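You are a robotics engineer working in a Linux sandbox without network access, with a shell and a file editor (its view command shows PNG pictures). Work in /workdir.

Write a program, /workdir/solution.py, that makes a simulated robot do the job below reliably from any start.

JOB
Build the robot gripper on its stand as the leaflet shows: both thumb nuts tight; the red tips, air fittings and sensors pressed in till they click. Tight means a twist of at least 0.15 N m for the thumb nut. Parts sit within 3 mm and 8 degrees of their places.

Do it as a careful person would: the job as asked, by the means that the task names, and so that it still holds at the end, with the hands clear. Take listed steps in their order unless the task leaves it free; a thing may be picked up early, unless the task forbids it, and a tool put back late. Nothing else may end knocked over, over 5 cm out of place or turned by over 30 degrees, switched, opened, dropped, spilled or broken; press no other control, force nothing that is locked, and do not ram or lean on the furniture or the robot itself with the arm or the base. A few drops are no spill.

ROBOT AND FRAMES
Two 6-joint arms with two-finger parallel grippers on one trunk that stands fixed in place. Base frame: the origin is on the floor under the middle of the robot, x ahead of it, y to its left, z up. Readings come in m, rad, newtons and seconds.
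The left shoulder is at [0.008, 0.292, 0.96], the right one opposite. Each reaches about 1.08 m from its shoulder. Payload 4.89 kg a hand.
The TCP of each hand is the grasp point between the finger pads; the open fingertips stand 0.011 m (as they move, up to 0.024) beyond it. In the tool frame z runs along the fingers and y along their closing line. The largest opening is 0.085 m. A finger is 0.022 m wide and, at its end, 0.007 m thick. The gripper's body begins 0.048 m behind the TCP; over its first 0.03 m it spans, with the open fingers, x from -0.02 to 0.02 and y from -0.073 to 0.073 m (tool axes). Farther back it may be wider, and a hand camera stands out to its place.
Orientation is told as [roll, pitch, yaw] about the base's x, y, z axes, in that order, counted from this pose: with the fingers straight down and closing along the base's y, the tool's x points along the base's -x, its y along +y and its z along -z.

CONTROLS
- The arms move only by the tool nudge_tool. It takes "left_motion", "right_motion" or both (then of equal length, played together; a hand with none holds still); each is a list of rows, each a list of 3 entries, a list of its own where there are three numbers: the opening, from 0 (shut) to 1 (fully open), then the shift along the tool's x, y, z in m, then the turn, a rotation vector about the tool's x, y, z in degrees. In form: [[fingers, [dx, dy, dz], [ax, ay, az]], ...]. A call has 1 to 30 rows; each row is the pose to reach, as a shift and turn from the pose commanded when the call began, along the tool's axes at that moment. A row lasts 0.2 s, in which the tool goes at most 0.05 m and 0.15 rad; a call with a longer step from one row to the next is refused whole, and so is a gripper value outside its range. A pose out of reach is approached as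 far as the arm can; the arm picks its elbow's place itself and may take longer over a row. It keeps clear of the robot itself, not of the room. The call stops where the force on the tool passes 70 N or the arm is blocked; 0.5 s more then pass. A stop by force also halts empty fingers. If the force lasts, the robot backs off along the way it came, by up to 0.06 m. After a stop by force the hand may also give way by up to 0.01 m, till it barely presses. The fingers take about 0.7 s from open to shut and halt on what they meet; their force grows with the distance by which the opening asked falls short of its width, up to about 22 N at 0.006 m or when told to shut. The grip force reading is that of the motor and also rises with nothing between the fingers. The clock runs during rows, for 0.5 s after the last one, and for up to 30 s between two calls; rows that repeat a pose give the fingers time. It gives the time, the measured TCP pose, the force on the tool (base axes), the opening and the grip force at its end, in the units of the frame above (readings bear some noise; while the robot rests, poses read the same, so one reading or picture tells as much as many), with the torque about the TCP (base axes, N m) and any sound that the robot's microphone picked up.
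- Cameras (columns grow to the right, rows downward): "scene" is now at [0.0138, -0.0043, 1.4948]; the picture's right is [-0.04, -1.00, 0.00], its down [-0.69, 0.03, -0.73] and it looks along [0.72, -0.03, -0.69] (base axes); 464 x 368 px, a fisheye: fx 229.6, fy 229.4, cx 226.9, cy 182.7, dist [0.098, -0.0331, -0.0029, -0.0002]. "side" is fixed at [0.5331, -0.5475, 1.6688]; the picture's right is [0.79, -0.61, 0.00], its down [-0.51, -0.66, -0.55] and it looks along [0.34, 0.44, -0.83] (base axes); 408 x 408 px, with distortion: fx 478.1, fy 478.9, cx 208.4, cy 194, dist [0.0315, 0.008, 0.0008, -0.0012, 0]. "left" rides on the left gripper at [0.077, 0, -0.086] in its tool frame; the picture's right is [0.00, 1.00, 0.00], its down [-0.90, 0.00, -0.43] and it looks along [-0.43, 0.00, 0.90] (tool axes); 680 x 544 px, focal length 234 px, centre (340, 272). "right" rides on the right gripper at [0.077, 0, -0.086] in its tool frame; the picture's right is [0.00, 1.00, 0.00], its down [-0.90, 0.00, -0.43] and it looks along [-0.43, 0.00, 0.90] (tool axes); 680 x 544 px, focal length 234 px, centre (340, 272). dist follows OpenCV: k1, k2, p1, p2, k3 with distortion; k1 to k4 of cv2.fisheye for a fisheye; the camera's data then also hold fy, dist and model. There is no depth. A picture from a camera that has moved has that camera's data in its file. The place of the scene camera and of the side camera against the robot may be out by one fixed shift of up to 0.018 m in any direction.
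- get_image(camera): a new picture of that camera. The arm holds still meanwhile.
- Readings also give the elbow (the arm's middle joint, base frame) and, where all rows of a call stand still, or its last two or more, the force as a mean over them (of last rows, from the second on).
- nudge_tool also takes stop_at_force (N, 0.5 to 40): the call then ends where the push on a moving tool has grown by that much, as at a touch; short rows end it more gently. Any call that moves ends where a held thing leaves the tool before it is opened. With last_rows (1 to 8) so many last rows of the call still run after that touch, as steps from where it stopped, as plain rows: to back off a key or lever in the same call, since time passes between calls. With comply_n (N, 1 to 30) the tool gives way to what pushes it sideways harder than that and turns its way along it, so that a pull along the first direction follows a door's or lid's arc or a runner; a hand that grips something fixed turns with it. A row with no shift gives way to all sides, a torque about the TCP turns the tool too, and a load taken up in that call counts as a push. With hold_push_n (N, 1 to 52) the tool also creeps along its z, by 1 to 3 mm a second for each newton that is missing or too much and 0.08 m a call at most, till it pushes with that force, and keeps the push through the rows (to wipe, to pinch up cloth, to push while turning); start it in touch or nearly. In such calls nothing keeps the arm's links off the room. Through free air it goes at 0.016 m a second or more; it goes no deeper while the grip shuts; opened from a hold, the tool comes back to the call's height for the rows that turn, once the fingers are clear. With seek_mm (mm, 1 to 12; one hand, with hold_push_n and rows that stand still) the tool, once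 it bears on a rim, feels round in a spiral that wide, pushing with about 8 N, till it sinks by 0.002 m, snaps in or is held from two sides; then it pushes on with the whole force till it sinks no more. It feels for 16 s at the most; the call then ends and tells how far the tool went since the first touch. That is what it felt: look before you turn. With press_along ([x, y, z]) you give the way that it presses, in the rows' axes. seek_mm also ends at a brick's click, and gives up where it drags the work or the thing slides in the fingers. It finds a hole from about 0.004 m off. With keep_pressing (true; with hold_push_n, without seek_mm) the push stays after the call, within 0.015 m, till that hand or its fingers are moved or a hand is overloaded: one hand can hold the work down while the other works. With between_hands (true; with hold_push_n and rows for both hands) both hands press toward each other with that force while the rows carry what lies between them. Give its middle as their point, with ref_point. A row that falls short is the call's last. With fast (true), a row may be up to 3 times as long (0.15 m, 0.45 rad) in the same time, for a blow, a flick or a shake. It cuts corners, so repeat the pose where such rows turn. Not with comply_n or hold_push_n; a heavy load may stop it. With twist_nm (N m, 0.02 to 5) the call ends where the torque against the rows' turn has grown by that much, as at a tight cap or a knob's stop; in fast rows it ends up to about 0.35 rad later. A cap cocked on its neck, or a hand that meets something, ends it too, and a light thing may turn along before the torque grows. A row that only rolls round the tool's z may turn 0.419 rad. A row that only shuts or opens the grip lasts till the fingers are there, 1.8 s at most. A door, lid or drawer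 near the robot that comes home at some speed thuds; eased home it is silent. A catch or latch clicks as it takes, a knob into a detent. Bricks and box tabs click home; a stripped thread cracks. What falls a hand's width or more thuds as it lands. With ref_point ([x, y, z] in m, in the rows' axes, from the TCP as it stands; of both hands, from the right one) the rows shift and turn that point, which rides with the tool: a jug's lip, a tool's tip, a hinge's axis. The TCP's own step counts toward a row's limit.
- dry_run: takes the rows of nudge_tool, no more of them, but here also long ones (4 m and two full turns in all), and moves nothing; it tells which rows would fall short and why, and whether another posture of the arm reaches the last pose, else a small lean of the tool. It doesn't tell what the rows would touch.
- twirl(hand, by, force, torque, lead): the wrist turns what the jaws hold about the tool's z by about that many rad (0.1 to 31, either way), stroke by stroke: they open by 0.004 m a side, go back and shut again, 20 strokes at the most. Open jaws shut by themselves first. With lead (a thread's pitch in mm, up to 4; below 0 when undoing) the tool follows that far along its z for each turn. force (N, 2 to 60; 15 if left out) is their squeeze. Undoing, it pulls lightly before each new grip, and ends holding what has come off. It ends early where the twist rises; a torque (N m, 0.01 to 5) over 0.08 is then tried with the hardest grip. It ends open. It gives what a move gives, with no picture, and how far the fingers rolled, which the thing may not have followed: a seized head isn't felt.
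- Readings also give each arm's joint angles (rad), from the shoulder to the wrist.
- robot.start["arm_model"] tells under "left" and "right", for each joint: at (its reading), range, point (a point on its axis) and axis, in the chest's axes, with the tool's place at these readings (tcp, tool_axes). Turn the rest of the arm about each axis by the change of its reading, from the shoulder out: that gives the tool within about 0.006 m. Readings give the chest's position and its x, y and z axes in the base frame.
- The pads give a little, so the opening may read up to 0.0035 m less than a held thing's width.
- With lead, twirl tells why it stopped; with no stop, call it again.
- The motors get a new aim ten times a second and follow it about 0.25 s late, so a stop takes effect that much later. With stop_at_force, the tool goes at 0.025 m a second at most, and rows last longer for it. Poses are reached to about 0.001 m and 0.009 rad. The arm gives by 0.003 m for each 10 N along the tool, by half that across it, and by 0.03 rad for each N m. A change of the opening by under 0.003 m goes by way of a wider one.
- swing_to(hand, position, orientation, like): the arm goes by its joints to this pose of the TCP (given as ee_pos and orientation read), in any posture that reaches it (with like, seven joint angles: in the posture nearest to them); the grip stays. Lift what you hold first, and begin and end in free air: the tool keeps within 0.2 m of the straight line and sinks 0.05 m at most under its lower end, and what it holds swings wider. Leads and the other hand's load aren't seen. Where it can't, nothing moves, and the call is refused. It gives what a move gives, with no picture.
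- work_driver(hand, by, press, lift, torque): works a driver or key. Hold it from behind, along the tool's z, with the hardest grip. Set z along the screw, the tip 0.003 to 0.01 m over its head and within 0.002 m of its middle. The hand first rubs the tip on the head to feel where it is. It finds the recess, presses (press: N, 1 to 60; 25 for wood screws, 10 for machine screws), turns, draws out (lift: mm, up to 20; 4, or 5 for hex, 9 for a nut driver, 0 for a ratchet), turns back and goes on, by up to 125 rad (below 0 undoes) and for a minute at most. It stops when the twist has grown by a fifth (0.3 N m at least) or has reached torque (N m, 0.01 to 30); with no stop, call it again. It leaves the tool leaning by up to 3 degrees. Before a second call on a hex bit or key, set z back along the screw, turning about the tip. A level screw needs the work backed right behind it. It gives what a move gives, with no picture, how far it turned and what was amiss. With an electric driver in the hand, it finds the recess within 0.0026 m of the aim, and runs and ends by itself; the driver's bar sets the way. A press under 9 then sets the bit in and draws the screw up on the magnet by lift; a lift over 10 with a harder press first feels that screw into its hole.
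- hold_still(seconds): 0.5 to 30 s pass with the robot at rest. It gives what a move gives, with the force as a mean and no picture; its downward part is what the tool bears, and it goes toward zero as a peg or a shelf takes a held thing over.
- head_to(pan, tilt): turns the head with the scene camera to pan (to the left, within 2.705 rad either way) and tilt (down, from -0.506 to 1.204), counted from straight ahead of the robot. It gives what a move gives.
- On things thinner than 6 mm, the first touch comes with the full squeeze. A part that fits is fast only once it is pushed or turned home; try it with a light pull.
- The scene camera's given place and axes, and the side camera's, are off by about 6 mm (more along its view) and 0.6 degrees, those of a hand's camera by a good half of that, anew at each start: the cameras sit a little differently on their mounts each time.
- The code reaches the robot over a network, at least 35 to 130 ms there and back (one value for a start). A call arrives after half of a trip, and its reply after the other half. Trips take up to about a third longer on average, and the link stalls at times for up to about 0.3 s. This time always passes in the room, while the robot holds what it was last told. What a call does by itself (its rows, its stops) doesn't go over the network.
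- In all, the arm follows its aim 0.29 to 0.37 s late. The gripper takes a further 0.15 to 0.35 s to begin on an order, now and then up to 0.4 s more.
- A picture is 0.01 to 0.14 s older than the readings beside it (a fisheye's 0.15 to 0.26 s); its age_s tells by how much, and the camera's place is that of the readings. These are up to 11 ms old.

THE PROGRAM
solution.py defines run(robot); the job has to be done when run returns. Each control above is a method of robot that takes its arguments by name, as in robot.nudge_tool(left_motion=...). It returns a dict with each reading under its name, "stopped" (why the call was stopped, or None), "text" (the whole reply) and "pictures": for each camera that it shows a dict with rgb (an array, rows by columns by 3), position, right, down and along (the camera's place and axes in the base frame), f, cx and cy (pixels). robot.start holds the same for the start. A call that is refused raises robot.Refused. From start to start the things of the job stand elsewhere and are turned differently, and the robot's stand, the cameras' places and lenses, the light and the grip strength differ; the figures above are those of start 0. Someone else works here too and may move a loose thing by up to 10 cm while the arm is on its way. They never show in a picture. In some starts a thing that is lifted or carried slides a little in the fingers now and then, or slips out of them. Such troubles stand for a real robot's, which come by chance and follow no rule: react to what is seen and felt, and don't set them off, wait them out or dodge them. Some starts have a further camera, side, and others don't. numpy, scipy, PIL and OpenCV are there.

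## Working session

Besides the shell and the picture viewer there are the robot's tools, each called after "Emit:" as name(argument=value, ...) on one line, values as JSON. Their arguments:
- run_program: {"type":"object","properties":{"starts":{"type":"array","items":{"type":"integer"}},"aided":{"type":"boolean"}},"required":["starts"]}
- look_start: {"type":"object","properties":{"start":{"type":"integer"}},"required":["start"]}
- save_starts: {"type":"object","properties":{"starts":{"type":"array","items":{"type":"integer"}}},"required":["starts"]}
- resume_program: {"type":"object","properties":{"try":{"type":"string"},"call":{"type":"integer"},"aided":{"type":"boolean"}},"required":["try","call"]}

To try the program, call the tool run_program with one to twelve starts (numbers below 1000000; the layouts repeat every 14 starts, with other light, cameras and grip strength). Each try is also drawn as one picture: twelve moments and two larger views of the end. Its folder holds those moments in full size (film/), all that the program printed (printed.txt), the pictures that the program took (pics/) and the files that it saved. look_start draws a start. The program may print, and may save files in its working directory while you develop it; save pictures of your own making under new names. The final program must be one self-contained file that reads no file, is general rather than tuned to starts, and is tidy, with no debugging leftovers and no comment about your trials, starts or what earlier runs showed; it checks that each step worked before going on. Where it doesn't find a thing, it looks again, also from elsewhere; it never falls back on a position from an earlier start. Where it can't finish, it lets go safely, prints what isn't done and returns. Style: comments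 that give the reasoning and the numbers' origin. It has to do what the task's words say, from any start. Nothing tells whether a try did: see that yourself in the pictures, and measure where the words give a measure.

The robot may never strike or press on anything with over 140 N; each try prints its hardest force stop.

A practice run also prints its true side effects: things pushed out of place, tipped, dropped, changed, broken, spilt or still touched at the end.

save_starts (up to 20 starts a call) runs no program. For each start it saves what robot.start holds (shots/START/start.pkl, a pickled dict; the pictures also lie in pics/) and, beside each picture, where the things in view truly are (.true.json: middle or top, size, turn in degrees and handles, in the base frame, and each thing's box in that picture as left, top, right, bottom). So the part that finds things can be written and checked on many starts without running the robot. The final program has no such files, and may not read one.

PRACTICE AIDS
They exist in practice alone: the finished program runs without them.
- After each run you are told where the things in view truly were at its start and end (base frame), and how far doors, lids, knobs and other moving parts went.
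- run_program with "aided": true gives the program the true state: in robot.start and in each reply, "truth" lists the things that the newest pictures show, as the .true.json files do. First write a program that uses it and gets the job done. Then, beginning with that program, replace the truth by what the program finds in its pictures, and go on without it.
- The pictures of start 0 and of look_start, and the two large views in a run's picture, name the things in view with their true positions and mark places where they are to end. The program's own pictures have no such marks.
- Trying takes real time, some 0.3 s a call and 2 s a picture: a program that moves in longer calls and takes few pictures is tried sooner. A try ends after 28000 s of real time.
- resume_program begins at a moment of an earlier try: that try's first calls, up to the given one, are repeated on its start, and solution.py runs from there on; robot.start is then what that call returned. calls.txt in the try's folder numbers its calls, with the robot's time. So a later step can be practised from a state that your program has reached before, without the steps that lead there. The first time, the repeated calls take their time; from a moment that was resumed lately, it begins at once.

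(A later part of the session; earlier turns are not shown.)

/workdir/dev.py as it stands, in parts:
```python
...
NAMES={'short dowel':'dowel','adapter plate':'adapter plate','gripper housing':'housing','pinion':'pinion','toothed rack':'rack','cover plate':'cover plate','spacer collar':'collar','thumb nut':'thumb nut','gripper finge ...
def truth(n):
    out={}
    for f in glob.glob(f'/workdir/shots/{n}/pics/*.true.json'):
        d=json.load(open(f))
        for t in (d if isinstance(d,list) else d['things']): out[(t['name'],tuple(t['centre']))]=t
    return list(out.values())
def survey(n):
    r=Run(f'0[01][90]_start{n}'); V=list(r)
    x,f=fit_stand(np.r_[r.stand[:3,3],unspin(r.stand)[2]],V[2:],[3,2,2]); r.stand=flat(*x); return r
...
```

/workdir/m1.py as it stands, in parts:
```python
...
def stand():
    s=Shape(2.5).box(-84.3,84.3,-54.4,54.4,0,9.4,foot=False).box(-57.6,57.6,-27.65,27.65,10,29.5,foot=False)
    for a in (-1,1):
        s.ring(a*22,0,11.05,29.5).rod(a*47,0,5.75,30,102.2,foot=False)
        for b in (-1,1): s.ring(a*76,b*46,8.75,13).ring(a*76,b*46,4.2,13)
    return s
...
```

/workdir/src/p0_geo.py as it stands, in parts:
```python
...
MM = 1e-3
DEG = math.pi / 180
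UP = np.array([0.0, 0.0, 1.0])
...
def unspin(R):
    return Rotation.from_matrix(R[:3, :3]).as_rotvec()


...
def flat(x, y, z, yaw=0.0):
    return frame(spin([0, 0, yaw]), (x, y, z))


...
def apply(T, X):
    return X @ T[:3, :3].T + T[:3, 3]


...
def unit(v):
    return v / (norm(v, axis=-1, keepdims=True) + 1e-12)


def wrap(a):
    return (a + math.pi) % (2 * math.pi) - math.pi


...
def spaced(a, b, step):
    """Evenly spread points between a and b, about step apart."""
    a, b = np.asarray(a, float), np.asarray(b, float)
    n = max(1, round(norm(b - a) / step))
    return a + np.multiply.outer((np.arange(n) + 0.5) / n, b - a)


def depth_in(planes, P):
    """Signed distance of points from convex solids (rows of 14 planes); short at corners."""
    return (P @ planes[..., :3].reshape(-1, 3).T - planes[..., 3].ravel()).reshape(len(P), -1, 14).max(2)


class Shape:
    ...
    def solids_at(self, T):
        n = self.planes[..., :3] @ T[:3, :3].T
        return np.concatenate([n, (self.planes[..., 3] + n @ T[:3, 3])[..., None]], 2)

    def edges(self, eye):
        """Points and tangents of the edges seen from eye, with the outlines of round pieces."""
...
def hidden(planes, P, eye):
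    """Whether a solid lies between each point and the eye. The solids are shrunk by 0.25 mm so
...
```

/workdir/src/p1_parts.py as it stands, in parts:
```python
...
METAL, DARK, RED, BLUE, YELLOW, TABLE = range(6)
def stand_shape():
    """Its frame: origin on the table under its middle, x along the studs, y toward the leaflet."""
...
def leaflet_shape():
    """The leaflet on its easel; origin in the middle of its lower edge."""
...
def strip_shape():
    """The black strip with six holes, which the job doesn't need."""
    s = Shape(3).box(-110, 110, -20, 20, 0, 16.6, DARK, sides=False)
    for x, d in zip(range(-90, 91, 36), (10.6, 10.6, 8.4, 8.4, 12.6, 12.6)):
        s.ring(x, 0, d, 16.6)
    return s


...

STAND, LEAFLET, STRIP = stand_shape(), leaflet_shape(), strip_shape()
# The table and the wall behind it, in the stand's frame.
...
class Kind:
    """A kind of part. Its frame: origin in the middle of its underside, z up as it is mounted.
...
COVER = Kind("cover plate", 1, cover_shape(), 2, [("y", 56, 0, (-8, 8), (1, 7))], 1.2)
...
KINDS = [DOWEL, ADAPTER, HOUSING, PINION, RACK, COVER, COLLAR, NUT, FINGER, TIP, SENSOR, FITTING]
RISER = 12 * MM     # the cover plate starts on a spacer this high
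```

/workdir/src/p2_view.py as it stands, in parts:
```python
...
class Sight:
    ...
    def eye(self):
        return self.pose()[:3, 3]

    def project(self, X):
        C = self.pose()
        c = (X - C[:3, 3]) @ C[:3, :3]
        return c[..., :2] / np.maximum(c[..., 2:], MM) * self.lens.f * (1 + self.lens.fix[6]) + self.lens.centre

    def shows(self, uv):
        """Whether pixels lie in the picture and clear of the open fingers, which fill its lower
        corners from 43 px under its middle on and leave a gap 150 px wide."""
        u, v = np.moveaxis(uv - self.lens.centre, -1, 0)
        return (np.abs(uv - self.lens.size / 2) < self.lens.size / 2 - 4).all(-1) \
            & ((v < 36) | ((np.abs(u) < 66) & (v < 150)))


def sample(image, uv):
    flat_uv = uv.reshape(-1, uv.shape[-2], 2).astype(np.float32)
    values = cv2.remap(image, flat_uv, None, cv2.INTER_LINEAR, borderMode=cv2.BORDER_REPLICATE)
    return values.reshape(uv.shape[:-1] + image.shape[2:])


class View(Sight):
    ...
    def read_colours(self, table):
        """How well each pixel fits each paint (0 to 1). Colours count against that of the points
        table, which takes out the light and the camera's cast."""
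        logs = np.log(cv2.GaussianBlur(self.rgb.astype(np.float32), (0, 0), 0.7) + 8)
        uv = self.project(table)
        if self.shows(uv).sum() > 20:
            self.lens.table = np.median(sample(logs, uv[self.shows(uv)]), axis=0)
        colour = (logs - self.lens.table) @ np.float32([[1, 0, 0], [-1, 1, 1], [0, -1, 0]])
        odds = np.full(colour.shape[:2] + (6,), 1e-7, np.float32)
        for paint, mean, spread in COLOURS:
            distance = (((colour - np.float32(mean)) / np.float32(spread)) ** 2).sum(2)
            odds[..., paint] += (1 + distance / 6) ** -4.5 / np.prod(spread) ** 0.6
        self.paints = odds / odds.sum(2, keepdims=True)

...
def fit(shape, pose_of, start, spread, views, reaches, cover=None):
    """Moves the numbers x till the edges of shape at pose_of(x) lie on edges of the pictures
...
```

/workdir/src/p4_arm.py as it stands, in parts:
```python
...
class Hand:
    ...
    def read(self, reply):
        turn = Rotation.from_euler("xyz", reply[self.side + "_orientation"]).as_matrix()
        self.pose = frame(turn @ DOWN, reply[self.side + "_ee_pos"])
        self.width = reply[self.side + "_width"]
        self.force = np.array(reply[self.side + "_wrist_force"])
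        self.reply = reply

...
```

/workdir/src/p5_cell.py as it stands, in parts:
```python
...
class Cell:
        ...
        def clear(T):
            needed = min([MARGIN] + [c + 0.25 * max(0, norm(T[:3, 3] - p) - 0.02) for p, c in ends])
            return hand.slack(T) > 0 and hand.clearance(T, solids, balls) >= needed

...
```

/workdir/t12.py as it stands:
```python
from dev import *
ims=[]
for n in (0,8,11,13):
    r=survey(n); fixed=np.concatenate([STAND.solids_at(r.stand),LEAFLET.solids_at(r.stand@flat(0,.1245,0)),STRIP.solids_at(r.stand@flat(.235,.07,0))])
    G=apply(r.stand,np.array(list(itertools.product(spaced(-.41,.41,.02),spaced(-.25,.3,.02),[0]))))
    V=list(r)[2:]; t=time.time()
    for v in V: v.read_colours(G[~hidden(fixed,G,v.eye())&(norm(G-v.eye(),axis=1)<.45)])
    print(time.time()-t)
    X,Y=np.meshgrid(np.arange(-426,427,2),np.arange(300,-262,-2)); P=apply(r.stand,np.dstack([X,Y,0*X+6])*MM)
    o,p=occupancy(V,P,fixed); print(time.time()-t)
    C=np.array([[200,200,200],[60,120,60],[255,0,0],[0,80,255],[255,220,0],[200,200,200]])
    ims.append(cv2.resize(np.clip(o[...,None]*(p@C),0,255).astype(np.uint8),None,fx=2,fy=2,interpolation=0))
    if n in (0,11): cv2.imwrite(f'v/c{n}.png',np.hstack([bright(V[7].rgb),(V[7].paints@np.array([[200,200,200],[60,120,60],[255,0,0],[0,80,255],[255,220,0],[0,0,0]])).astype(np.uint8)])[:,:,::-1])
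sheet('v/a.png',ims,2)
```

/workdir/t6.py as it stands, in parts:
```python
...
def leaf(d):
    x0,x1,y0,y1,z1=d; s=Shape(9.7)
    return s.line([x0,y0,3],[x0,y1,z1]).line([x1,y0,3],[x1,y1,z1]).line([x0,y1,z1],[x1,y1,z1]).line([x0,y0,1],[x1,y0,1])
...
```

View /workdir/v/a.png

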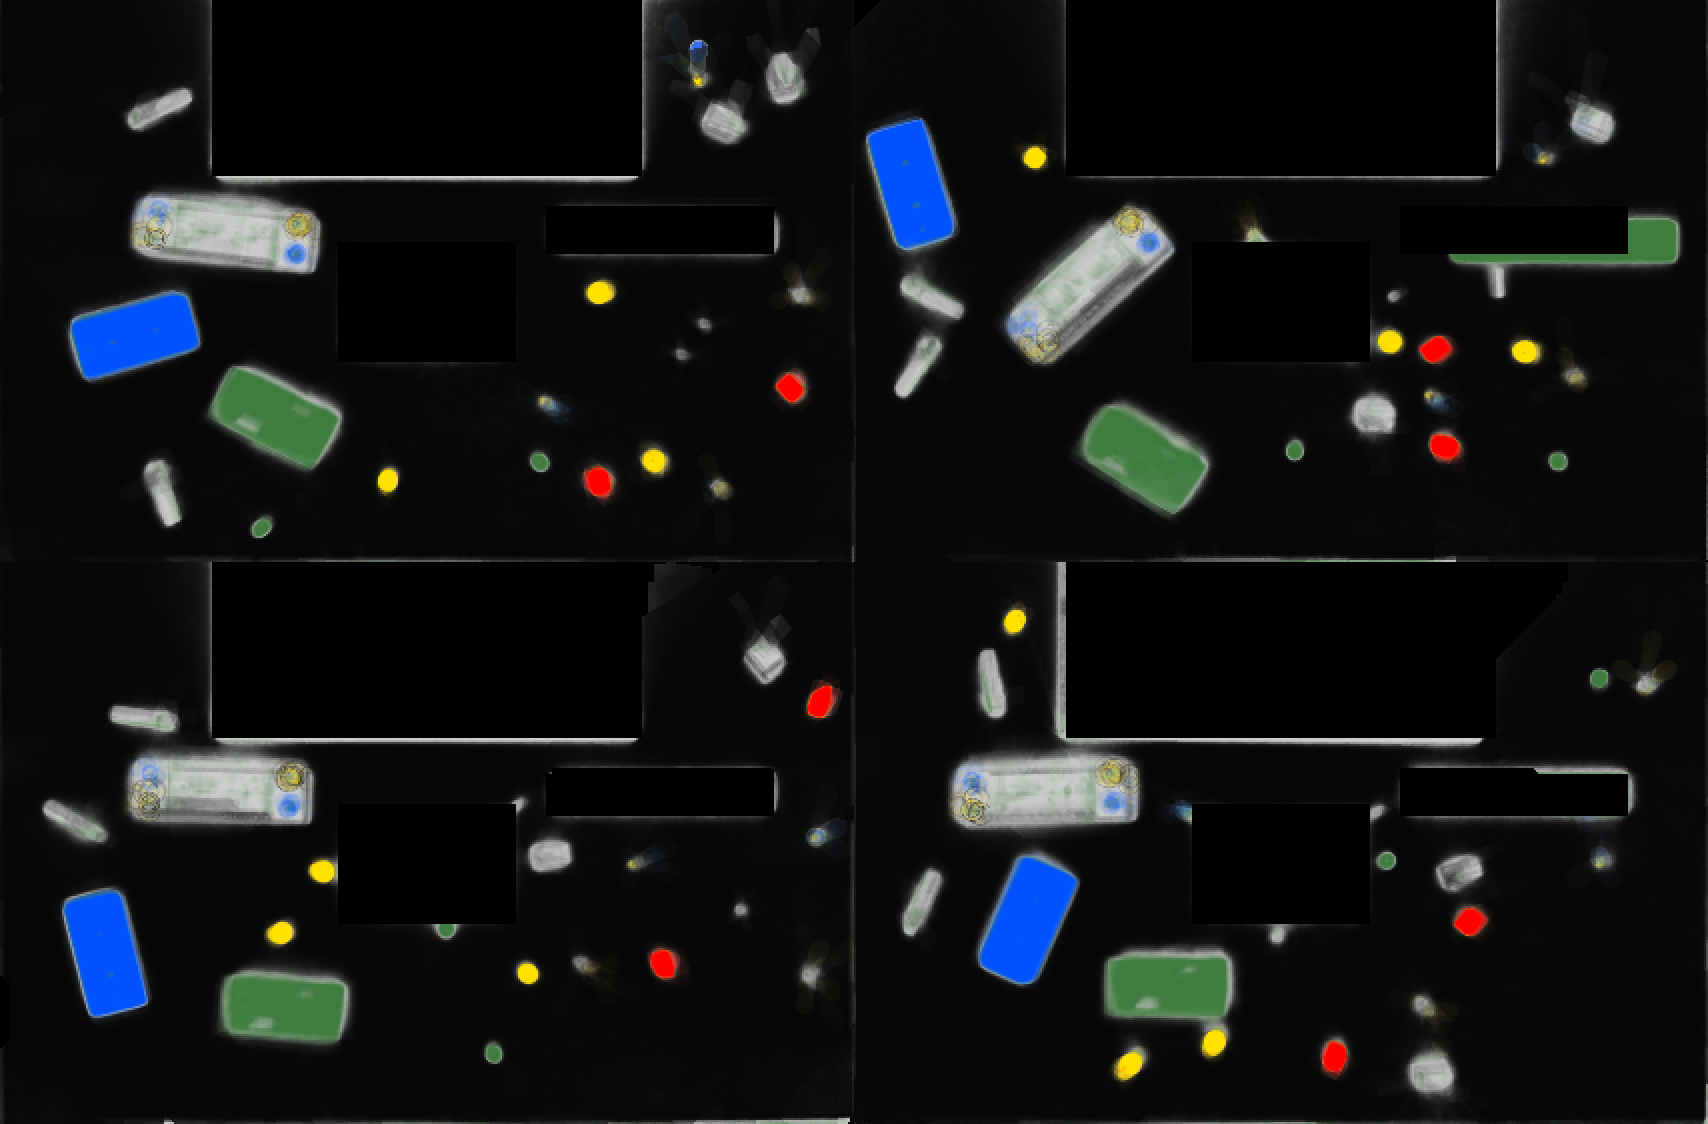

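```bash
cd /workdir && python3 - <<'E'
s=open('src/p1_parts.py').read()
s=s.replace("STAND, LEAFLET, STRIP = stand_shape(), leaflet_shape(), strip_shape()","STAND, LEAFLET = stand_shape(), leaflet_shape()")
s=s.replace("RISER = 12 * MM","STRIP = Kind(\"strip\", 1, strip_shape(), 2, [], 0)\nRISER = 12 * MM")
open('src/p1_parts.py','w').write(s)
s=open('src/p2_view.py').read()
s=s.replace('''            distance = (((colour - np.float32(mean)) / np.float32(spread)) ** 2).sum(2)
            odds[..., paint] += (1 + distance / 6) ** -4.5 / np.prod(spread) ** 0.6
        self.paints = odds / odds.sum(2, keepdims=True)''','''            near = 1 / (1 + sum(((c - m) / s) ** 2 for c, m, s in zip(colour, mean, spread)) / 6)
            odds[paint] += (near * near) ** 2 * np.sqrt(near) / math.prod(spread) ** 0.6
        self.paints = cv2.merge(list(odds / odds.sum(0)))''')
s=s.replace('''        colour = (logs - self.lens.table) @ np.float32([[1, 0, 0], [-1, 1, 1], [0, -1, 0]])
        odds = np.full(colour.shape[:2] + (6,), 1e-7, np.float32)''','''        red, green, blue = cv2.split(logs - self.lens.table)
        colour, odds = (red - green, green - blue, green), np.full((6,) + green.shape, 1e-7, np.float32)''')
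open('src/p2_view.py','w').write(s)
E
cat > src/p3_find.py <<'E'
# ---------------------------------------------------------------- finding parts

class Thing:
    """A part, with its pose as last seen or felt."""

    def __init__(self, kind, pose, match=1.0):
        self.kind, self.pose, self.match = kind, pose, match
        self.mounted = False

    def middle(self):
        return apply(self.pose, self.kind.middle)

    def solids(self):
        return self.kind.shape.solids_at(self.pose)

    def upright(self):
        return (abs(self.pose[2, 2]) if self.kind.reversible else self.pose[2, 2]) > 0.98

    def overlaps(self, solids):
        """Whether a good share of it would lie inside these solids."""
        return len(solids) and (depth_in(solids, apply(self.pose, self.kind.shape.skin[::3])).min(1) < -MM).mean() > 0.06


def occupancy(views, points, blind):
    """For a grid of points, how surely something stands at each: it must look unlike the table
    from all sides, and two pictures must show it. Also the mean paints seen there."""
    total, logs, paints, count = 1e-6, 0, 0, 0
    for view in views:
        uv, coarse = view.project(points), points[::4, ::4]
        behind = hidden(blind, coarse.reshape(-1, 3), view.eye()).reshape(coarse.shape[:2])
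        weight = view.shows(uv) * np.exp(-((points - view.eye()) ** 2).sum(2) / 0.3 ** 2)
        weight *= cv2.resize(behind.astype(np.float32), weight.shape[::-1]) < 0.5
        seen = sample(view.paints, uv)
        total, count = total + weight, count + (weight > 0.02)
        logs, paints = logs + weight * np.log(1.03 - seen[..., TABLE]), paints + weight[..., None] * seen
    return np.exp(logs / total) * (count >= 2), paints / total[..., None]


def best_views(views, point, cover, count):
    """The nearest pictures that show a point, from directions as different as may be."""
    above = point + [[0, 0, 0.005], [0, 0, 0.03]]
    worth = np.array([v.shows(v.project(above)).all() / norm(v.eye() - point) ** 2
                      * (1 - 0.45 * hidden(cover, above, v.eye()).sum()) for v in views])
    directions, chosen = unit(np.array([v.eye() - point for v in views])), []
    while len(chosen) < count and worth.max() > 1.0:
        chosen.append(worth.argmax())
        worth = worth * (1 - np.exp((directions @ directions[chosen[-1]] - 1) / 0.04))
    return [views[i] for i in chosen]


def paint_evidence(shape, poses, views, every=1):
    """For each pose, how well the pictures show the paints of the faces that are turned to them:
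    -0.4 where they show something else, 0.6 where all agrees; and the area that this covers."""
    P, facing, paint = shape.skin[::every], shape.facing[::every], shape.paint[::every]
    X = P @ poses[:, :3, :3].transpose(0, 2, 1) + poses[:, None, :3, 3]
    facing = facing @ poses[:, :3, :3].transpose(0, 2, 1)
    total, area = 0, 1e-6
    for view in views:
        uv = view.project(X)
        weight = np.maximum(0, (unit(view.eye() - X) * facing).sum(2) - 0.15) * view.shows(uv)
        if len(poses) == 1:
            weight = weight * ~hidden(shape.planes, P, apply(inv(poses[0]), view.eye()))
        u, v = np.moveaxis(np.clip(np.round(uv), 0, view.lens.size - 1).astype(int), -1, 0)
        total, area = total + (weight * (view.paints[v, u, paint] - 0.4)).sum(1), area + weight.sum(1)
    return total / area, area * every * shape.step ** 2 / len(views)


def settle(thing, views, cover, reaches=(4, 3, 2), leeway=0.004):
    """Fits a part's place on the surface it lies on; thing.match becomes the share of its edges found."""
    pivot = flat(*thing.middle())
    lying = inv(pivot) @ thing.pose
    turn = 1e-5 if thing.kind.ways == 0 and abs(thing.pose[2, 2]) > 0.98 else 0.2

    def pose_of(x):
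        return pivot @ flat(x[0], x[1], 0, x[2]) @ lying

    x, thing.match = fit(thing.kind.shape, pose_of, [0, 0, 0], [leeway, leeway, turn], views, reaches, cover)
    thing.pose = pose_of(x)
    return thing


def identify(point, kinds, views, cover):
    """The part that best explains what the pictures show round a point of the surface, or None.
    Every way in which each kind can lie is tried by its colours, the best ones by their edges."""
    guesses = []
    for kind in kinds:
        step = max(0.003, kind.size / 22)
        shifts = [(x, y, 0) for x in range(-2, 3) for y in range(-2, 3) if x * x + y * y < 8]
        for rest, lift in itertools.product(kind.rests, (0, RISER) if kind is COVER else (0,)):
            standing = abs(rest[2, 2]) > 0.98
            span = 1 if standing and kind.ways == 0 else 180 if standing and kind.ways == 2 else 360
            turns = np.array([flat(*point + lift * UP, a * DEG) @ rest for a in range(0, span, 15 if kind.size < 0.1 else 8)])
            poses = np.repeat(turns, len(shifts), 0)
            poses[:, :3, 3] += np.tile(shifts, (len(turns), 1)) * step
            evidence, area = paint_evidence(kind.shape, poses, views[:3], len(kind.shape.skin) // 90 | 1)
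            scores = (evidence * np.sqrt(area)).reshape(len(turns), -1)
            for _ in range(min(2, len(turns))):
                turn, shift = np.unravel_index(scores.argmax(), scores.shape)
                guesses.append((scores.max() * (1.2 if rest is kind.rests[0] else 1), kind, poses[turn * len(shifts) + shift]))
                scores[np.arange(turn - 2, turn + 3) % len(turns)] = -99
    best, best_score = None, 0
    for score, kind, pose in sorted(guesses, key=lambda g: -g[0])[:10]:
        if score > 0:
            thing = settle(Thing(kind, pose), views, cover, (4, 3, 2) if kind.size < 0.1 else (8, 5, 3, 2))
            evidence, area = paint_evidence(kind.shape, thing.pose[None], views)
            thing.dbg = (round(thing.match, 2), round(evidence[0], 2), round(area[0]))
            score = (thing.match - 0.4 + 0.4 * evidence[0]) * area[0] ** 0.3
            DBG.append((round(score, 2), kind.name, thing.pose[2, :3].round(1).tolist(), *thing.dbg))
            if score > best_score and not thing.overlaps(cover):
                best, best_score = thing, score
    return best


DBG = []


def detect(views, points, blind, cover, kinds):
    """The parts of these kinds that the pictures show over a grid of points (2 mm apart) of the
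    table, the big ones first. blind hides the table; cover is all that is known to stand on it."""
    filled, paints = occupancy(views, points + 6 * MM * UP, blind)
    found = []

    def strike_out(solids):
        for solid in solids:
            for z in (6 * MM, 15 * MM):
                filled[(points @ solid[:, :3].T + z * solid[:, 2] - solid[:, 3]).max(2) < 3 * MM] = 0

    strike_out(cover)
    for big, blur, least in ((True, 8, 0.55), (False, 2, 0.2)):
        tried = np.zeros(filled.shape, bool)
        while True:
            peaks = cv2.GaussianBlur(filled, (0, 0), blur) * ~tried
            if peaks.max() < least:
                break
            # From the peak to the middle of the blob round it.
            at = points[np.unravel_index(peaks.argmax(), peaks.shape)]
            tried |= norm(points - at, axis=2) < (0.04 if big else 0.012)
            blobs = cv2.connectedComponents((peaks > 0.55 * peaks.max()).astype(np.uint8))[1]
            blob = (blobs == blobs.flat[peaks.argmax()]) & (norm(points - at, axis=2) < (0.2 if big else 0.05))
            seen = np.average(paints[blob], 0, filled[blob] + 1e-6)
            likely = [k for k in kinds if (k.size > 0.1) == big and seen @ np.r_[k.paint > 0.08, 0] > 0.15]
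            for seed in (points[blob].mean(0), at):
                near = best_views(views, seed, cover, 4)
                DBG.clear()
                thing = identify(seed, likely, near, cover) if len(near) > 1 else None
                if VERBOSE: print(big, seed, round(peaks.max(), 2), len(near), sorted(DBG, reverse=True)[:3])
                if thing:
                    found.append(thing)
                    cover = np.concatenate([cover, thing.solids()])
                    strike_out(thing.solids())
                    break
    return found


VERBOSE = False


def place_leaflet(views, start):
    """The leaflet's pose; it is loose, and may stand some centimetres from start."""
    fits = [fit(LEAFLET, lambda x: start @ flat(x[0], x[1], 0, x[2]), [x, y, 0], [0.02, 0.02, 0.1], views, (8, 6, 4, 2))
            for x in np.linspace(-0.09, 0.09, 7) for y in (-0.025, 0, 0.025)]
    x, _ = max(fits, key=lambda f: f[1])
    return start @ flat(x[0], x[1], 0, x[2])


E
cat >> dev.py <<'E'
def prep(n):
    r=survey(n); V=list(r); r.leaf=place_leaflet(V[:2],r.stand@flat(0,.1245,0)); l0=r.leaf
    x,f=fit(LEAFLET,lambda x:l0@flat(x[0],x[1],0,x[2]),[0,0,0],[.02,.02,.1],V,(6,4,2)); r.leaf=l0@flat(x[0],x[1],0,x[2]); r.leafinfo=(apply(inv(r.stand),r.leaf[:3,3])*1e3,x*1e3,round(f,2))
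    r.blind=LEAFLET.solids_at(r.leaf); r.fixed=np.concatenate([STAND.solids_at(r.stand),r.blind])
    G=apply(r.stand,np.array(list(itertools.product(spaced(-.41,.41,.02),spaced(-.25,.3,.02),[0]))))
    r.V=V[2:]
    for v in r.V: v.read_colours(G[~hidden(r.fixed,G,v.eye())&(norm(G-v.eye(),axis=1)<.45)])
    X,Y=np.meshgrid(np.arange(-422,423,2),np.arange(300,-256,-2)); r.P=apply(r.stand,np.dstack([X,Y,0*X])*MM)
    return r
E
sed -i 's/STRIP.solids_at/STRIP.shape.solids_at/' t10.py t12.py
cat > t13.py <<'E'
import dev
from dev import *
dev.VERBOSE='-v' in sys.argv
for n in [int(a) for a in sys.argv[1:] if a!='-v']:
    t=time.time(); r=prep(n); t1=time.time(); F=detect(r.V,r.P,r.blind,r.fixed,KINDS+[STRIP])
    bad=[(k.name,c) for k in KINDS+[STRIP] if (c:=sum(f.kind is k for f in F))!=k.count]
    err=[]
    for tr in truth(n):
        c=np.array(tr['centre']); cand=[f for f in F if f.kind.name.endswith(NAMES[tr['name']])]
        if not cand: continue
        ctr=lambda f: apply(f.pose,(f.kind.shape.corners.min(0)+f.kind.shape.corners.max(0))/2)
        f=min(cand,key=lambda f:norm(ctr(f)-c)); e=norm((ctr(f)-c)[:2])*1e3; a=0 if f.kind.ways==0 else abs(wrap((unspin(f.pose)[2]-tr['yaw']*DEG)*f.kind.ways))/f.kind.ways/DEG
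        if e>1.3 or a>2: err.append((f.kind.name,round(e,1),round(a)))
    print(n,'t',round(t1-t),round(time.time()-t1),r.leafinfo,'counts',bad,'err',err,'notup',[(f.kind.name,f.pose[2,:3].round(1).tolist()) for f in F if not f.upright()],'low',[(f.kind.name,*map(float,f.dbg)) for f in sorted(F,key=lambda f:f.match)[:3]])
E
python3 t13.py 0 -v | sed 's/np.float64//g' | cut -c1-250
```

```text
True [0.74  0.111 0.74 ] 1.0 4 [((3.72), 'cover plate', [0.0, 0.0, 1.0], (0.64), (0.55), 1065), ((2.7), 'cover plate', [-0.0, 0.0, -1.0], (0.51), (0.55), 1065), ((0.76), 'cover plate', [0.0, 0.0, 1.0], (0.29), (0.52), 1089)]
True [ 1.057 -0.22   0.74 ] 0.99 4 [((-0.65), 'housing', [0.0, 1.0, 0.0], (0.21), (0.25), 685), ((-0.7), 'housing', [0.0, 1.0, 0.0], (0.22), (0.22), 915), ((-0.86), 'housing', [0.0, 0.0, 1.0], (0.21), (0.23), 1189)]
True [ 1.015 -0.212  0.74 ] 0.99 4 [((-0.79), 'housing', [0.0, 1.0, 0.0], (0.22), (0.19), 882), ((-1.21), 'housing', [0.0, 0.0, 1.0], (0.22), (0.09), 1287), ((-1.35), 'housing', [0.0, 1.0, 0.0], (0.16), (0.14), 729)]
True [0.821 0.253 0.74 ] 0.99 4 [((5.53), 'adapter plate', [0.0, 0.0, 1.0], (0.85), (0.57), 1110), ((-0.87), 'adapter plate', [0.0, 0.0, 1.0], (0.14), (0.4), 1117), ((-0.9), 'adapter plate', [0.0, 1.0, 0.0], (0.18), (0.24), 740)]
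True [ 1.082 -0.224  0.74 ] 0.94 4 [((-0.34), 'housing', [0.0, 1.0, 0.0], (0.25), (0.26), 1198), ((-0.36), 'housing', [0.0, 0.0, 1.0], (0.26), (0.25), 1221), ((-1.05), 'housing', [0.0, 1.0, 0.0], (0.19), (0.22), 1263)]
True [ 1.055 -0.212  0.74 ] 0.94 4 [((-0.12), 'housing', [0.0, 1.0, 0.0], (0.27), (0.28), 882), ((-0.58), 'housing', [0.0, 0.0, 1.0], (0.23), (0.24), 1159), ((-0.67), 'housing', [0.0, 1.0, 0.0], (0.21), (0.25), 801)]
True [0.921 0.158 0.74 ] 0.93 4 [((3.97), 'housing', [0.0, 0.0, 1.0], (0.68), (0.39), 1527), ((-0.45), 'housing', [0.0, 1.0, 0.0], (0.21), (0.32), 859), ((-0.51), 'housing', [0.0, 1.0, 0.0], (0.21), (0.31), 933)]
True [ 0.926 -0.274  0.74 ] 0.9 4 [((6.04), 'strip', [-0.0, 0.0, -1.0], (0.88), (0.57), 1279), ((5.1), 'strip', [0.0, 0.0, 1.0], (0.77), (0.56), 1280), ((1.84), 'strip', [0.0, 1.0, 0.0], (0.44), (0.5), 821)]
True [ 1.088 -0.229  0.74 ] 0.86 4 [((-0.38), 'housing', [0.0, 0.0, 1.0], (0.24), (0.29), 1153), ((-0.54), 'housing', [0.0, 1.0, 0.0], (0.2), (0.34), 1193), ((-0.62), 'housing', [0.0, 0.0, 1.0], (0.21), (0.3), 1315)]
True [ 1.095 -0.22   0.74 ] 0.86 3 [((0.07), 'housing', [0.0, 0.0, 1.0], (0.32), (0.23), 942), ((-0.75), 'housing', [0.0, 1.0, 0.0], (0.22), (0.19), 643), ((-0.78), 'housing', [0.0, 1.0, 0.0], (0.21), (0.21), 693)]
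True [ 0.997 -0.186  0.74 ] 0.61 4 [((0.36), 'housing', [0.0, 1.0, 0.0], (0.38), (0.16), 1229), ((-0.57), 'strip', [-0.0, 0.0, -1.0], (0.29), (0.11), 1022), ((-0.71), 'housing', [0.0, 0.0, 1.0], (0.28), (0.11), 1418)]
True [ 0.993 -0.178  0.74 ] 0.61 4 [((1.33), 'strip', [-0.0, 0.0, -1.0], (0.53), (0.07), 1281), ((1.2), 'housing', [0.0, 1.0, 0.0], (0.45), (0.21), 1386), ((0.26), 'housing', [0.0, 0.0, 1.0], (0.36), (0.17), 1511)]
True [ 1.041 -0.169  0.74 ] 0.6 2 [((0.23), 'housing', [0.0, 0.0, 1.0], (0.36), (0.16), 891), ((0.04), 'strip', [0.0, 1.0, 0.0], (0.37), (0.08), 413), ((0.03), 'housing', [0.0, 0.0, 1.0], (0.34), (0.16), 1001)]
True [ 1.033 -0.176  0.74 ] 0.6 4 [((-0.21), 'housing', [0.0, 0.0, 1.0], (0.3), (0.18), 1166), ((-0.35), 'housing', [0.0, 1.0, 0.0], (0.28), (0.2), 998), ((-0.37), 'housing', [0.0, 0.0, 1.0], (0.28), (0.19), 1323)]
False [ 0.674 -0.213  0.74 ] 1.03 4 [((2.34), 'red tip', [0.0, 0.0, 1.0], (0.77), (0.57), 94), ((1.7), 'red tip', [-0.0, 0.0, -1.0], (0.61), (0.57), 94), ((1.67), 'red tip', [0.0, 1.0, 0.0], (0.6), (0.58), 93)]
False [ 0.768 -0.404  0.74 ] 1.03 4 [((2.65), 'red tip', [0.0, 0.0, 1.0], (0.87), (0.58), 84), ((1.95), 'red tip', [-0.0, 0.0, -1.0], (0.68), (0.58), 84), ((1.92), 'red tip', [0.0, 1.0, 0.0], (0.68), (0.58), 84)]
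False [ 1.009 -0.188  0.74 ] 1.02 4 [((0.01), 'rack', [0.0, 1.0, 0.0], (0.36), (0.12), 234), ((-0.0), 'rack', [0.0, 0.0, 1.0], (0.35), (0.12), 224), ((-0.1), 'rack', [0.0, -1.0, 0.0], (0.32), (0.15), 207)]
False [ 0.863 -0.213  0.74 ] 1.02 4 [((2.16), 'thumb nut', [0.0, 0.0, 1.0], (0.77), (0.6), 69), ((0.86), 'thumb nut', [1.0, 0.3, 0.0], (0.4), (0.59), 72), ((0.83), 'thumb nut', [0.8, 0.2, 0.5], (0.4), (0.58), 69)]
False [ 0.695 -0.268  0.74 ] 1.02 4 [((2.29), 'thumb nut', [0.0, 0.0, 1.0], (0.81), (0.56), 71), ((1.09), 'thumb nut', [1.0, 0.3, 0.0], (0.48), (0.55), 74), ((0.91), 'thumb nut', [1.0, 0.3, 0.0], (0.43), (0.54), 74)]
False [ 0.676 -0.001  0.74 ] 1.0 4 [((1.86), 'pinion', [0.0, 0.0, 1.0], (0.73), (0.58), 54), ((0.87), 'pinion', [1.0, 0.3, 0.0], (0.45), (0.52), 60), ((0.85), 'pinion', [0.9, 0.2, -0.4], (0.45), (0.51), 56)]
False [ 1.054 -0.185  0.74 ] 1.0 3 [((-0.15), 'collar', [1.0, 0.3, 0.0], (0.19), (0.41), 38), ((-0.16), 'collar', [1.0, 0.3, 0.0], (0.18), (0.41), 39), ((-0.23), 'rack', [0.5, 0.0, -0.9], (0.31), (0.09), 192)]
False [ 1.047 -0.186  0.74 ] 1.0 4 [((-0.21), 'rack', [0.0, -1.0, 0.0], (0.32), (0.09), 199), ((-0.27), 'rack', [0.0, 1.0, 0.0], (0.31), (0.08), 196), ((-0.45), 'rack', [0.0, 0.0, 1.0], (0.27), (0.1), 174)]
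False [ 0.985 -0.236  0.74 ] 1.0 4 [((0.22), 'finger', [0.0, 0.0, 1.0], (0.33), (0.3), 206), ((0.19), 'rack', [-1.0, 0.0, -0.2], (0.3), (0.36), 148), ((0.15), 'rack', [0.0, 0.0, 1.0], (0.3), (0.33), 185)]
False [ 0.985 -0.179  0.74 ] 0.99 4 [((1.14), 'rack', [0.0, 0.0, 1.0], (0.48), (0.37), 204), ((0.8), 'finger', [0.0, 1.0, 0.0], (0.44), (0.3), 226), ((0.62), 'rack', [0.0, 0.0, 1.0], (0.38), (0.35), 202)]
False [0.663 0.223 0.74 ] 0.99 4 [((2.38), 'rack', [0.0, 0.0, 1.0], (0.75), (0.38), 184), ((1.61), 'rack', [0.0, 0.0, 1.0], (0.62), (0.29), 180), ((0.42), 'rack', [0.5, 0.0, -0.9], (0.39), (0.25), 171)]
False [0.628 0.125 0.74 ] 0.96 3 [((1.74), 'collar', [0.0, 0.0, 1.0], (0.8), (0.43), 40), ((0.84), 'collar', [1.0, 0.3, 0.0], (0.53), (0.41), 33), ((0.81), 'collar', [1.0, 0.3, 0.0], (0.52), (0.41), 33)]
False [ 0.694 -0.153  0.74 ] 0.95 4 [((1.76), 'collar', [0.0, 0.0, 1.0], (0.8), (0.47), 39), ((0.21), 'collar', [1.0, 0.3, 0.0], (0.3), (0.43), 30), ((0.2), 'collar', [1.0, 0.3, 0.0], (0.3), (0.43), 30)]
False [ 1.071 -0.191  0.74 ] 0.94 3 [((0.26), 'finger', [0.0, 1.0, 0.0], (0.36), (0.24), 227), ((0.1), 'finger', [0.0, -0.9, -0.4], (0.33), (0.23), 240), ((-0.02), 'rack', [-1.0, 0.0, -0.2], (0.27), (0.3), 178)]
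False [ 1.059 -0.19   0.74 ] 0.94 3 [((0.17), 'collar', [1.0, 0.3, 0.0], (0.31), (0.37), 35), ((0.12), 'collar', [1.0, 0.3, 0.0], (0.29), (0.38), 35), ((-0.13), 'collar', [0.0, 0.0, 1.0], (0.23), (0.31), 39)]
False [ 1.033 -0.337  0.74 ] 0.89 4 [((2.1), 'finger', [0.0, 0.0, 1.0], (0.67), (0.34), 238), ((0.2), 'finger', [0.0, 0.0, 1.0], (0.34), (0.26), 214), ((-0.03), 'rack', [-1.0, 0.0, -0.2], (0.29), (0.26), 181)]
False [ 1.082 -0.192  0.74 ] 0.87 2 [((1.11), 'rack', [0.5, 0.0, -0.9], (0.49), (0.32), 227), ((1.03), 'finger', [1.0, 0.0, -0.2], (0.51), (0.23), 233), ((0.97), 'rack', [0.0, 0.0, 1.0], (0.51), (0.21), 232)]
False [ 1.077 -0.398  0.74 ] 0.87 4 [((1.14), 'finger', [0.0, 0.0, 1.0], (0.5), (0.31), 218), ((0.09), 'rack', [-1.0, 0.0, -0.2], (0.33), (0.24), 178), ((-0.3), 'rack', [-1.0, 0.0, -0.2], (0.26), (0.19), 186)]
False [ 1.04 -0.17  0.74] 0.78 2 [((0.75), 'rack', [0.0, -1.0, 0.0], (0.5), (0.15), 166), ((0.74), 'rack', [0.0, 1.0, 0.0], (0.49), (0.18), 165), ((0.39), 'rack', [0.0, -1.0, 0.0], (0.41), (0.18), 174)]
False [ 1.041 -0.17   0.74 ] 0.78 2 [((0.32), 'rack', [0.0, 1.0, 0.0], (0.4), (0.16), 206), ((0.31), 'finger', [0.0, 1.0, 0.0], (0.42), (0.09), 240), ((0.28), 'rack', [0.0, 1.0, 0.0], (0.41), (0.13), 172)]
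False [ 1.017 -0.194  0.74 ] 0.72 4 [((0.07), 'rack', [0.0, -1.0, 0.0], (0.35), (0.16), 205), ((-0.02), 'rack', [0.5, 0.0, -0.9], (0.36), (0.09), 188), ((-0.03), 'rack', [0.5, 0.0, -0.9], (0.35), (0.11), 190)]
False [ 1.015 -0.192  0.74 ] 0.72 4 [((0.01), 'rack', [0.0, -1.0, 0.0], (0.33), (0.17), 206), ((-0.09), 'rack', [0.5, 0.0, -0.9], (0.34), (0.1), 184), ((-0.15), 'rack', [0.0, -1.0, 0.0], (0.33), (0.09), 209)]
False [ 1.037 -0.193  0.74 ] 0.7 4 [((-0.24), 'rack', [0.0, -1.0, 0.0], (0.31), (0.09), 200), ((-0.27), 'finger', [0.0, 1.0, 0.0], (0.31), (0.1), 225), ((-0.31), 'finger', [1.0, 0.0, -0.2], (0.32), (0.06), 243)]
False [ 1.037 -0.194  0.74 ] 0.7 4 [((-0.24), 'rack', [0.0, -1.0, 0.0], (0.31), (0.09), 200), ((-0.28), 'finger', [0.0, 1.0, 0.0], (0.31), (0.09), 225), ((-0.3), 'rack', [0.5, 0.0, -0.9], (0.28), (0.13), 155)]
False [ 1.081 -0.311  0.74 ] 0.68 4 [((-0.29), 'rack', [0.0, 0.0, 1.0], (0.3), (0.09), 169), ((-0.33), 'rack', [0.0, 0.0, 1.0], (0.3), (0.06), 149), ((-0.48), 'rack', [-1.0, 0.0, -0.2], (0.3), (0.01), 176)]
False [ 1.075 -0.312  0.74 ] 0.68 4 [((-0.37), 'rack', [0.0, 0.0, 1.0], (0.3), (0.06), 180), ((-0.79), 'rack', [0.0, 1.0, 0.0], (0.22), (0.05), 212), ((-0.97), 'rack', [0.0, -1.0, 0.0], (0.2), (0.03), 211)]
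False [ 0.862 -0.414  0.74 ] 0.67 4 [((1.43), 'sensor', [0.0, 0.0, 1.0], (0.68), (0.36), 55), ((-0.01), 'dowel', [1.0, 0.3, 0.0], (0.36), (0.08), 48), ((-0.02), 'dowel', [1.0, 0.3, 0.0], (0.36), (0.08), 48)]
False [ 0.751 -0.162  0.74 ] 0.66 4 [((1.43), 'air fitting', [0.0, 0.0, 1.0], (0.7), (0.46), 38)]
False [ 1.101 -0.309  0.74 ] 0.61 4 [((0.07), 'rack', [0.5, 0.0, -0.9], (0.38), (0.09), 124), ((-0.13), 'rack', [0.0, 0.0, 1.0], (0.32), (0.12), 142), ((-0.6), 'rack', [0.0, 1.0, 0.0], (0.25), (0.06), 186)]
False [0.707 0.12  0.74 ] 0.56 4 [((0.51), 'dowel', [1.0, 0.3, 0.0], (0.64), (-0.21), 48), ((0.51), 'dowel', [1.0, 0.3, 0.0], (0.64), (-0.21), 48), ((0.39), 'collar', [1.0, 0.3, 0.0], (0.35), (0.47), 33)]
False [ 0.668 -0.333  0.74 ] 0.56 4 [((1.26), 'sensor', [0.0, 0.0, 1.0], (0.7), (0.23), 49)]
False [0.694 0.093 0.74 ] 0.49 4 [((0.64), 'dowel', [1.0, 0.3, 0.0], (0.66), (-0.15), 48), ((0.64), 'dowel', [1.0, 0.3, 0.0], (0.66), (-0.15), 48), ((0.36), 'collar', [1.0, 0.3, 0.0], (0.38), (0.34), 37)]
False [ 1.1   -0.393  0.74 ] 0.49 4 [((0.66), 'dowel', [1.0, 0.3, 0.0], (0.48), (0.31), 46), ((0.51), 'dowel', [1.0, 0.3, 0.0], (0.44), (0.32), 44), ((-0.8), 'sensor', [1.0, 0.3, -0.1], (0.14), (0.13), 93)]
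False [ 1.099 -0.394  0.74 ] 0.49 4 [((0.04), 'dowel', [1.0, 0.3, 0.0], (0.29), (0.32), 48), ((0.04), 'dowel', [1.0, 0.3, 0.0], (0.29), (0.31), 48), ((-0.73), 'sensor', [1.0, 0.3, -0.1], (0.13), (0.18), 74)]
False [0.929 0.252 0.74 ] 0.48 4 [((-0.2), 'rack', [0.0, 0.0, 1.0], (0.3), (0.14), 170), ((-0.4), 'rack', [0.0, 0.0, 1.0], (0.27), (0.12), 180), ((-0.48), 'sensor', [0.0, 0.0, 1.0], (0.23), (0.08), 57)]
False [0.939 0.25  0.74 ] 0.48 4 [((-0.23), 'rack', [0.0, 0.0, 1.0], (0.3), (0.14), 181), ((-0.37), 'rack', [0.0, 0.0, 1.0], (0.28), (0.1), 173), ((-0.55), 'finger', [0.0, 1.0, 0.0], (0.25), (0.09), 199)]
False [0.919 0.253 0.74 ] 0.45 4 [((0.32), 'dowel', [1.0, 0.3, 0.0], (0.41), (0.23), 45), ((0.32), 'dowel', [1.0, 0.3, 0.0], (0.41), (0.23), 45), ((-0.47), 'rack', [0.0, 0.0, 1.0], (0.26), (0.08), 150)]
False [0.921 0.252 0.74 ] 0.45 4 [((-0.22), 'rack', [0.0, -1.0, 0.0], (0.29), (0.18), 204), ((-0.35), 'sensor', [1.0, 0.3, -0.1], (0.28), (0.07), 83), ((-0.49), 'rack', [0.0, 0.0, 1.0], (0.25), (0.1), 160)]
False [ 0.977 -0.245  0.74 ] 0.43 4 [((0.02), 'rack', [-1.0, 0.0, -0.2], (0.28), (0.31), 133), ((-0.1), 'rack', [-1.0, 0.0, -0.2], (0.28), (0.25), 142), ((-0.16), 'sensor', [0.0, 0.0, 1.0], (0.25), (0.27), 68)]
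False [ 0.977 -0.244  0.74 ] 0.43 4 [((0.4), 'dowel', [0.0, 0.0, 1.0], (0.32), (0.53), 41), ((0.07), 'rack', [-1.0, 0.0, -0.2], (0.31), (0.25), 132), ((-0.11), 'sensor', [0.0, 0.0, 1.0], (0.26), (0.26), 69)]
False [ 1.052 -0.344  0.74 ] 0.42 3 [((-0.3), 'dowel', [1.0, 0.3, 0.0], (0.16), (0.36), 47), ((-0.3), 'dowel', [1.0, 0.3, 0.0], (0.16), (0.36), 47), ((-0.52), 'sensor', [1.0, 0.3, -0.1], (0.18), (0.21), 84)]
False [ 1.049 -0.346  0.74 ] 0.42 3 [((0.96), 'dowel', [1.0, 0.3, 0.0], (0.55), (0.39), 45), ((0.95), 'dowel', [1.0, 0.3, 0.0], (0.55), (0.39), 45), ((-0.58), 'rack', [0.0, 0.0, 1.0], (0.24), (0.09), 166)]
False [0.723 0.152 0.74 ] 0.41 4 [((0.28), 'collar', [1.0, 0.3, 0.0], (0.35), (0.35), 35), ((0.25), 'collar', [1.0, 0.3, 0.0], (0.35), (0.35), 35), ((-0.01), 'collar', [0.0, 0.0, 1.0], (0.31), (0.2), 40)]
False [ 1.133 -0.275  0.74 ] 0.4 4 [((-0.81), 'rack', [0.5, 0.0, -0.9], (0.17), (0.18), 241), ((-0.84), 'rack', [0.5, 0.0, -0.9], (0.18), (0.15), 240), ((-0.85), 'finger', [0.0, -0.9, -0.4], (0.18), (0.15), 273)]
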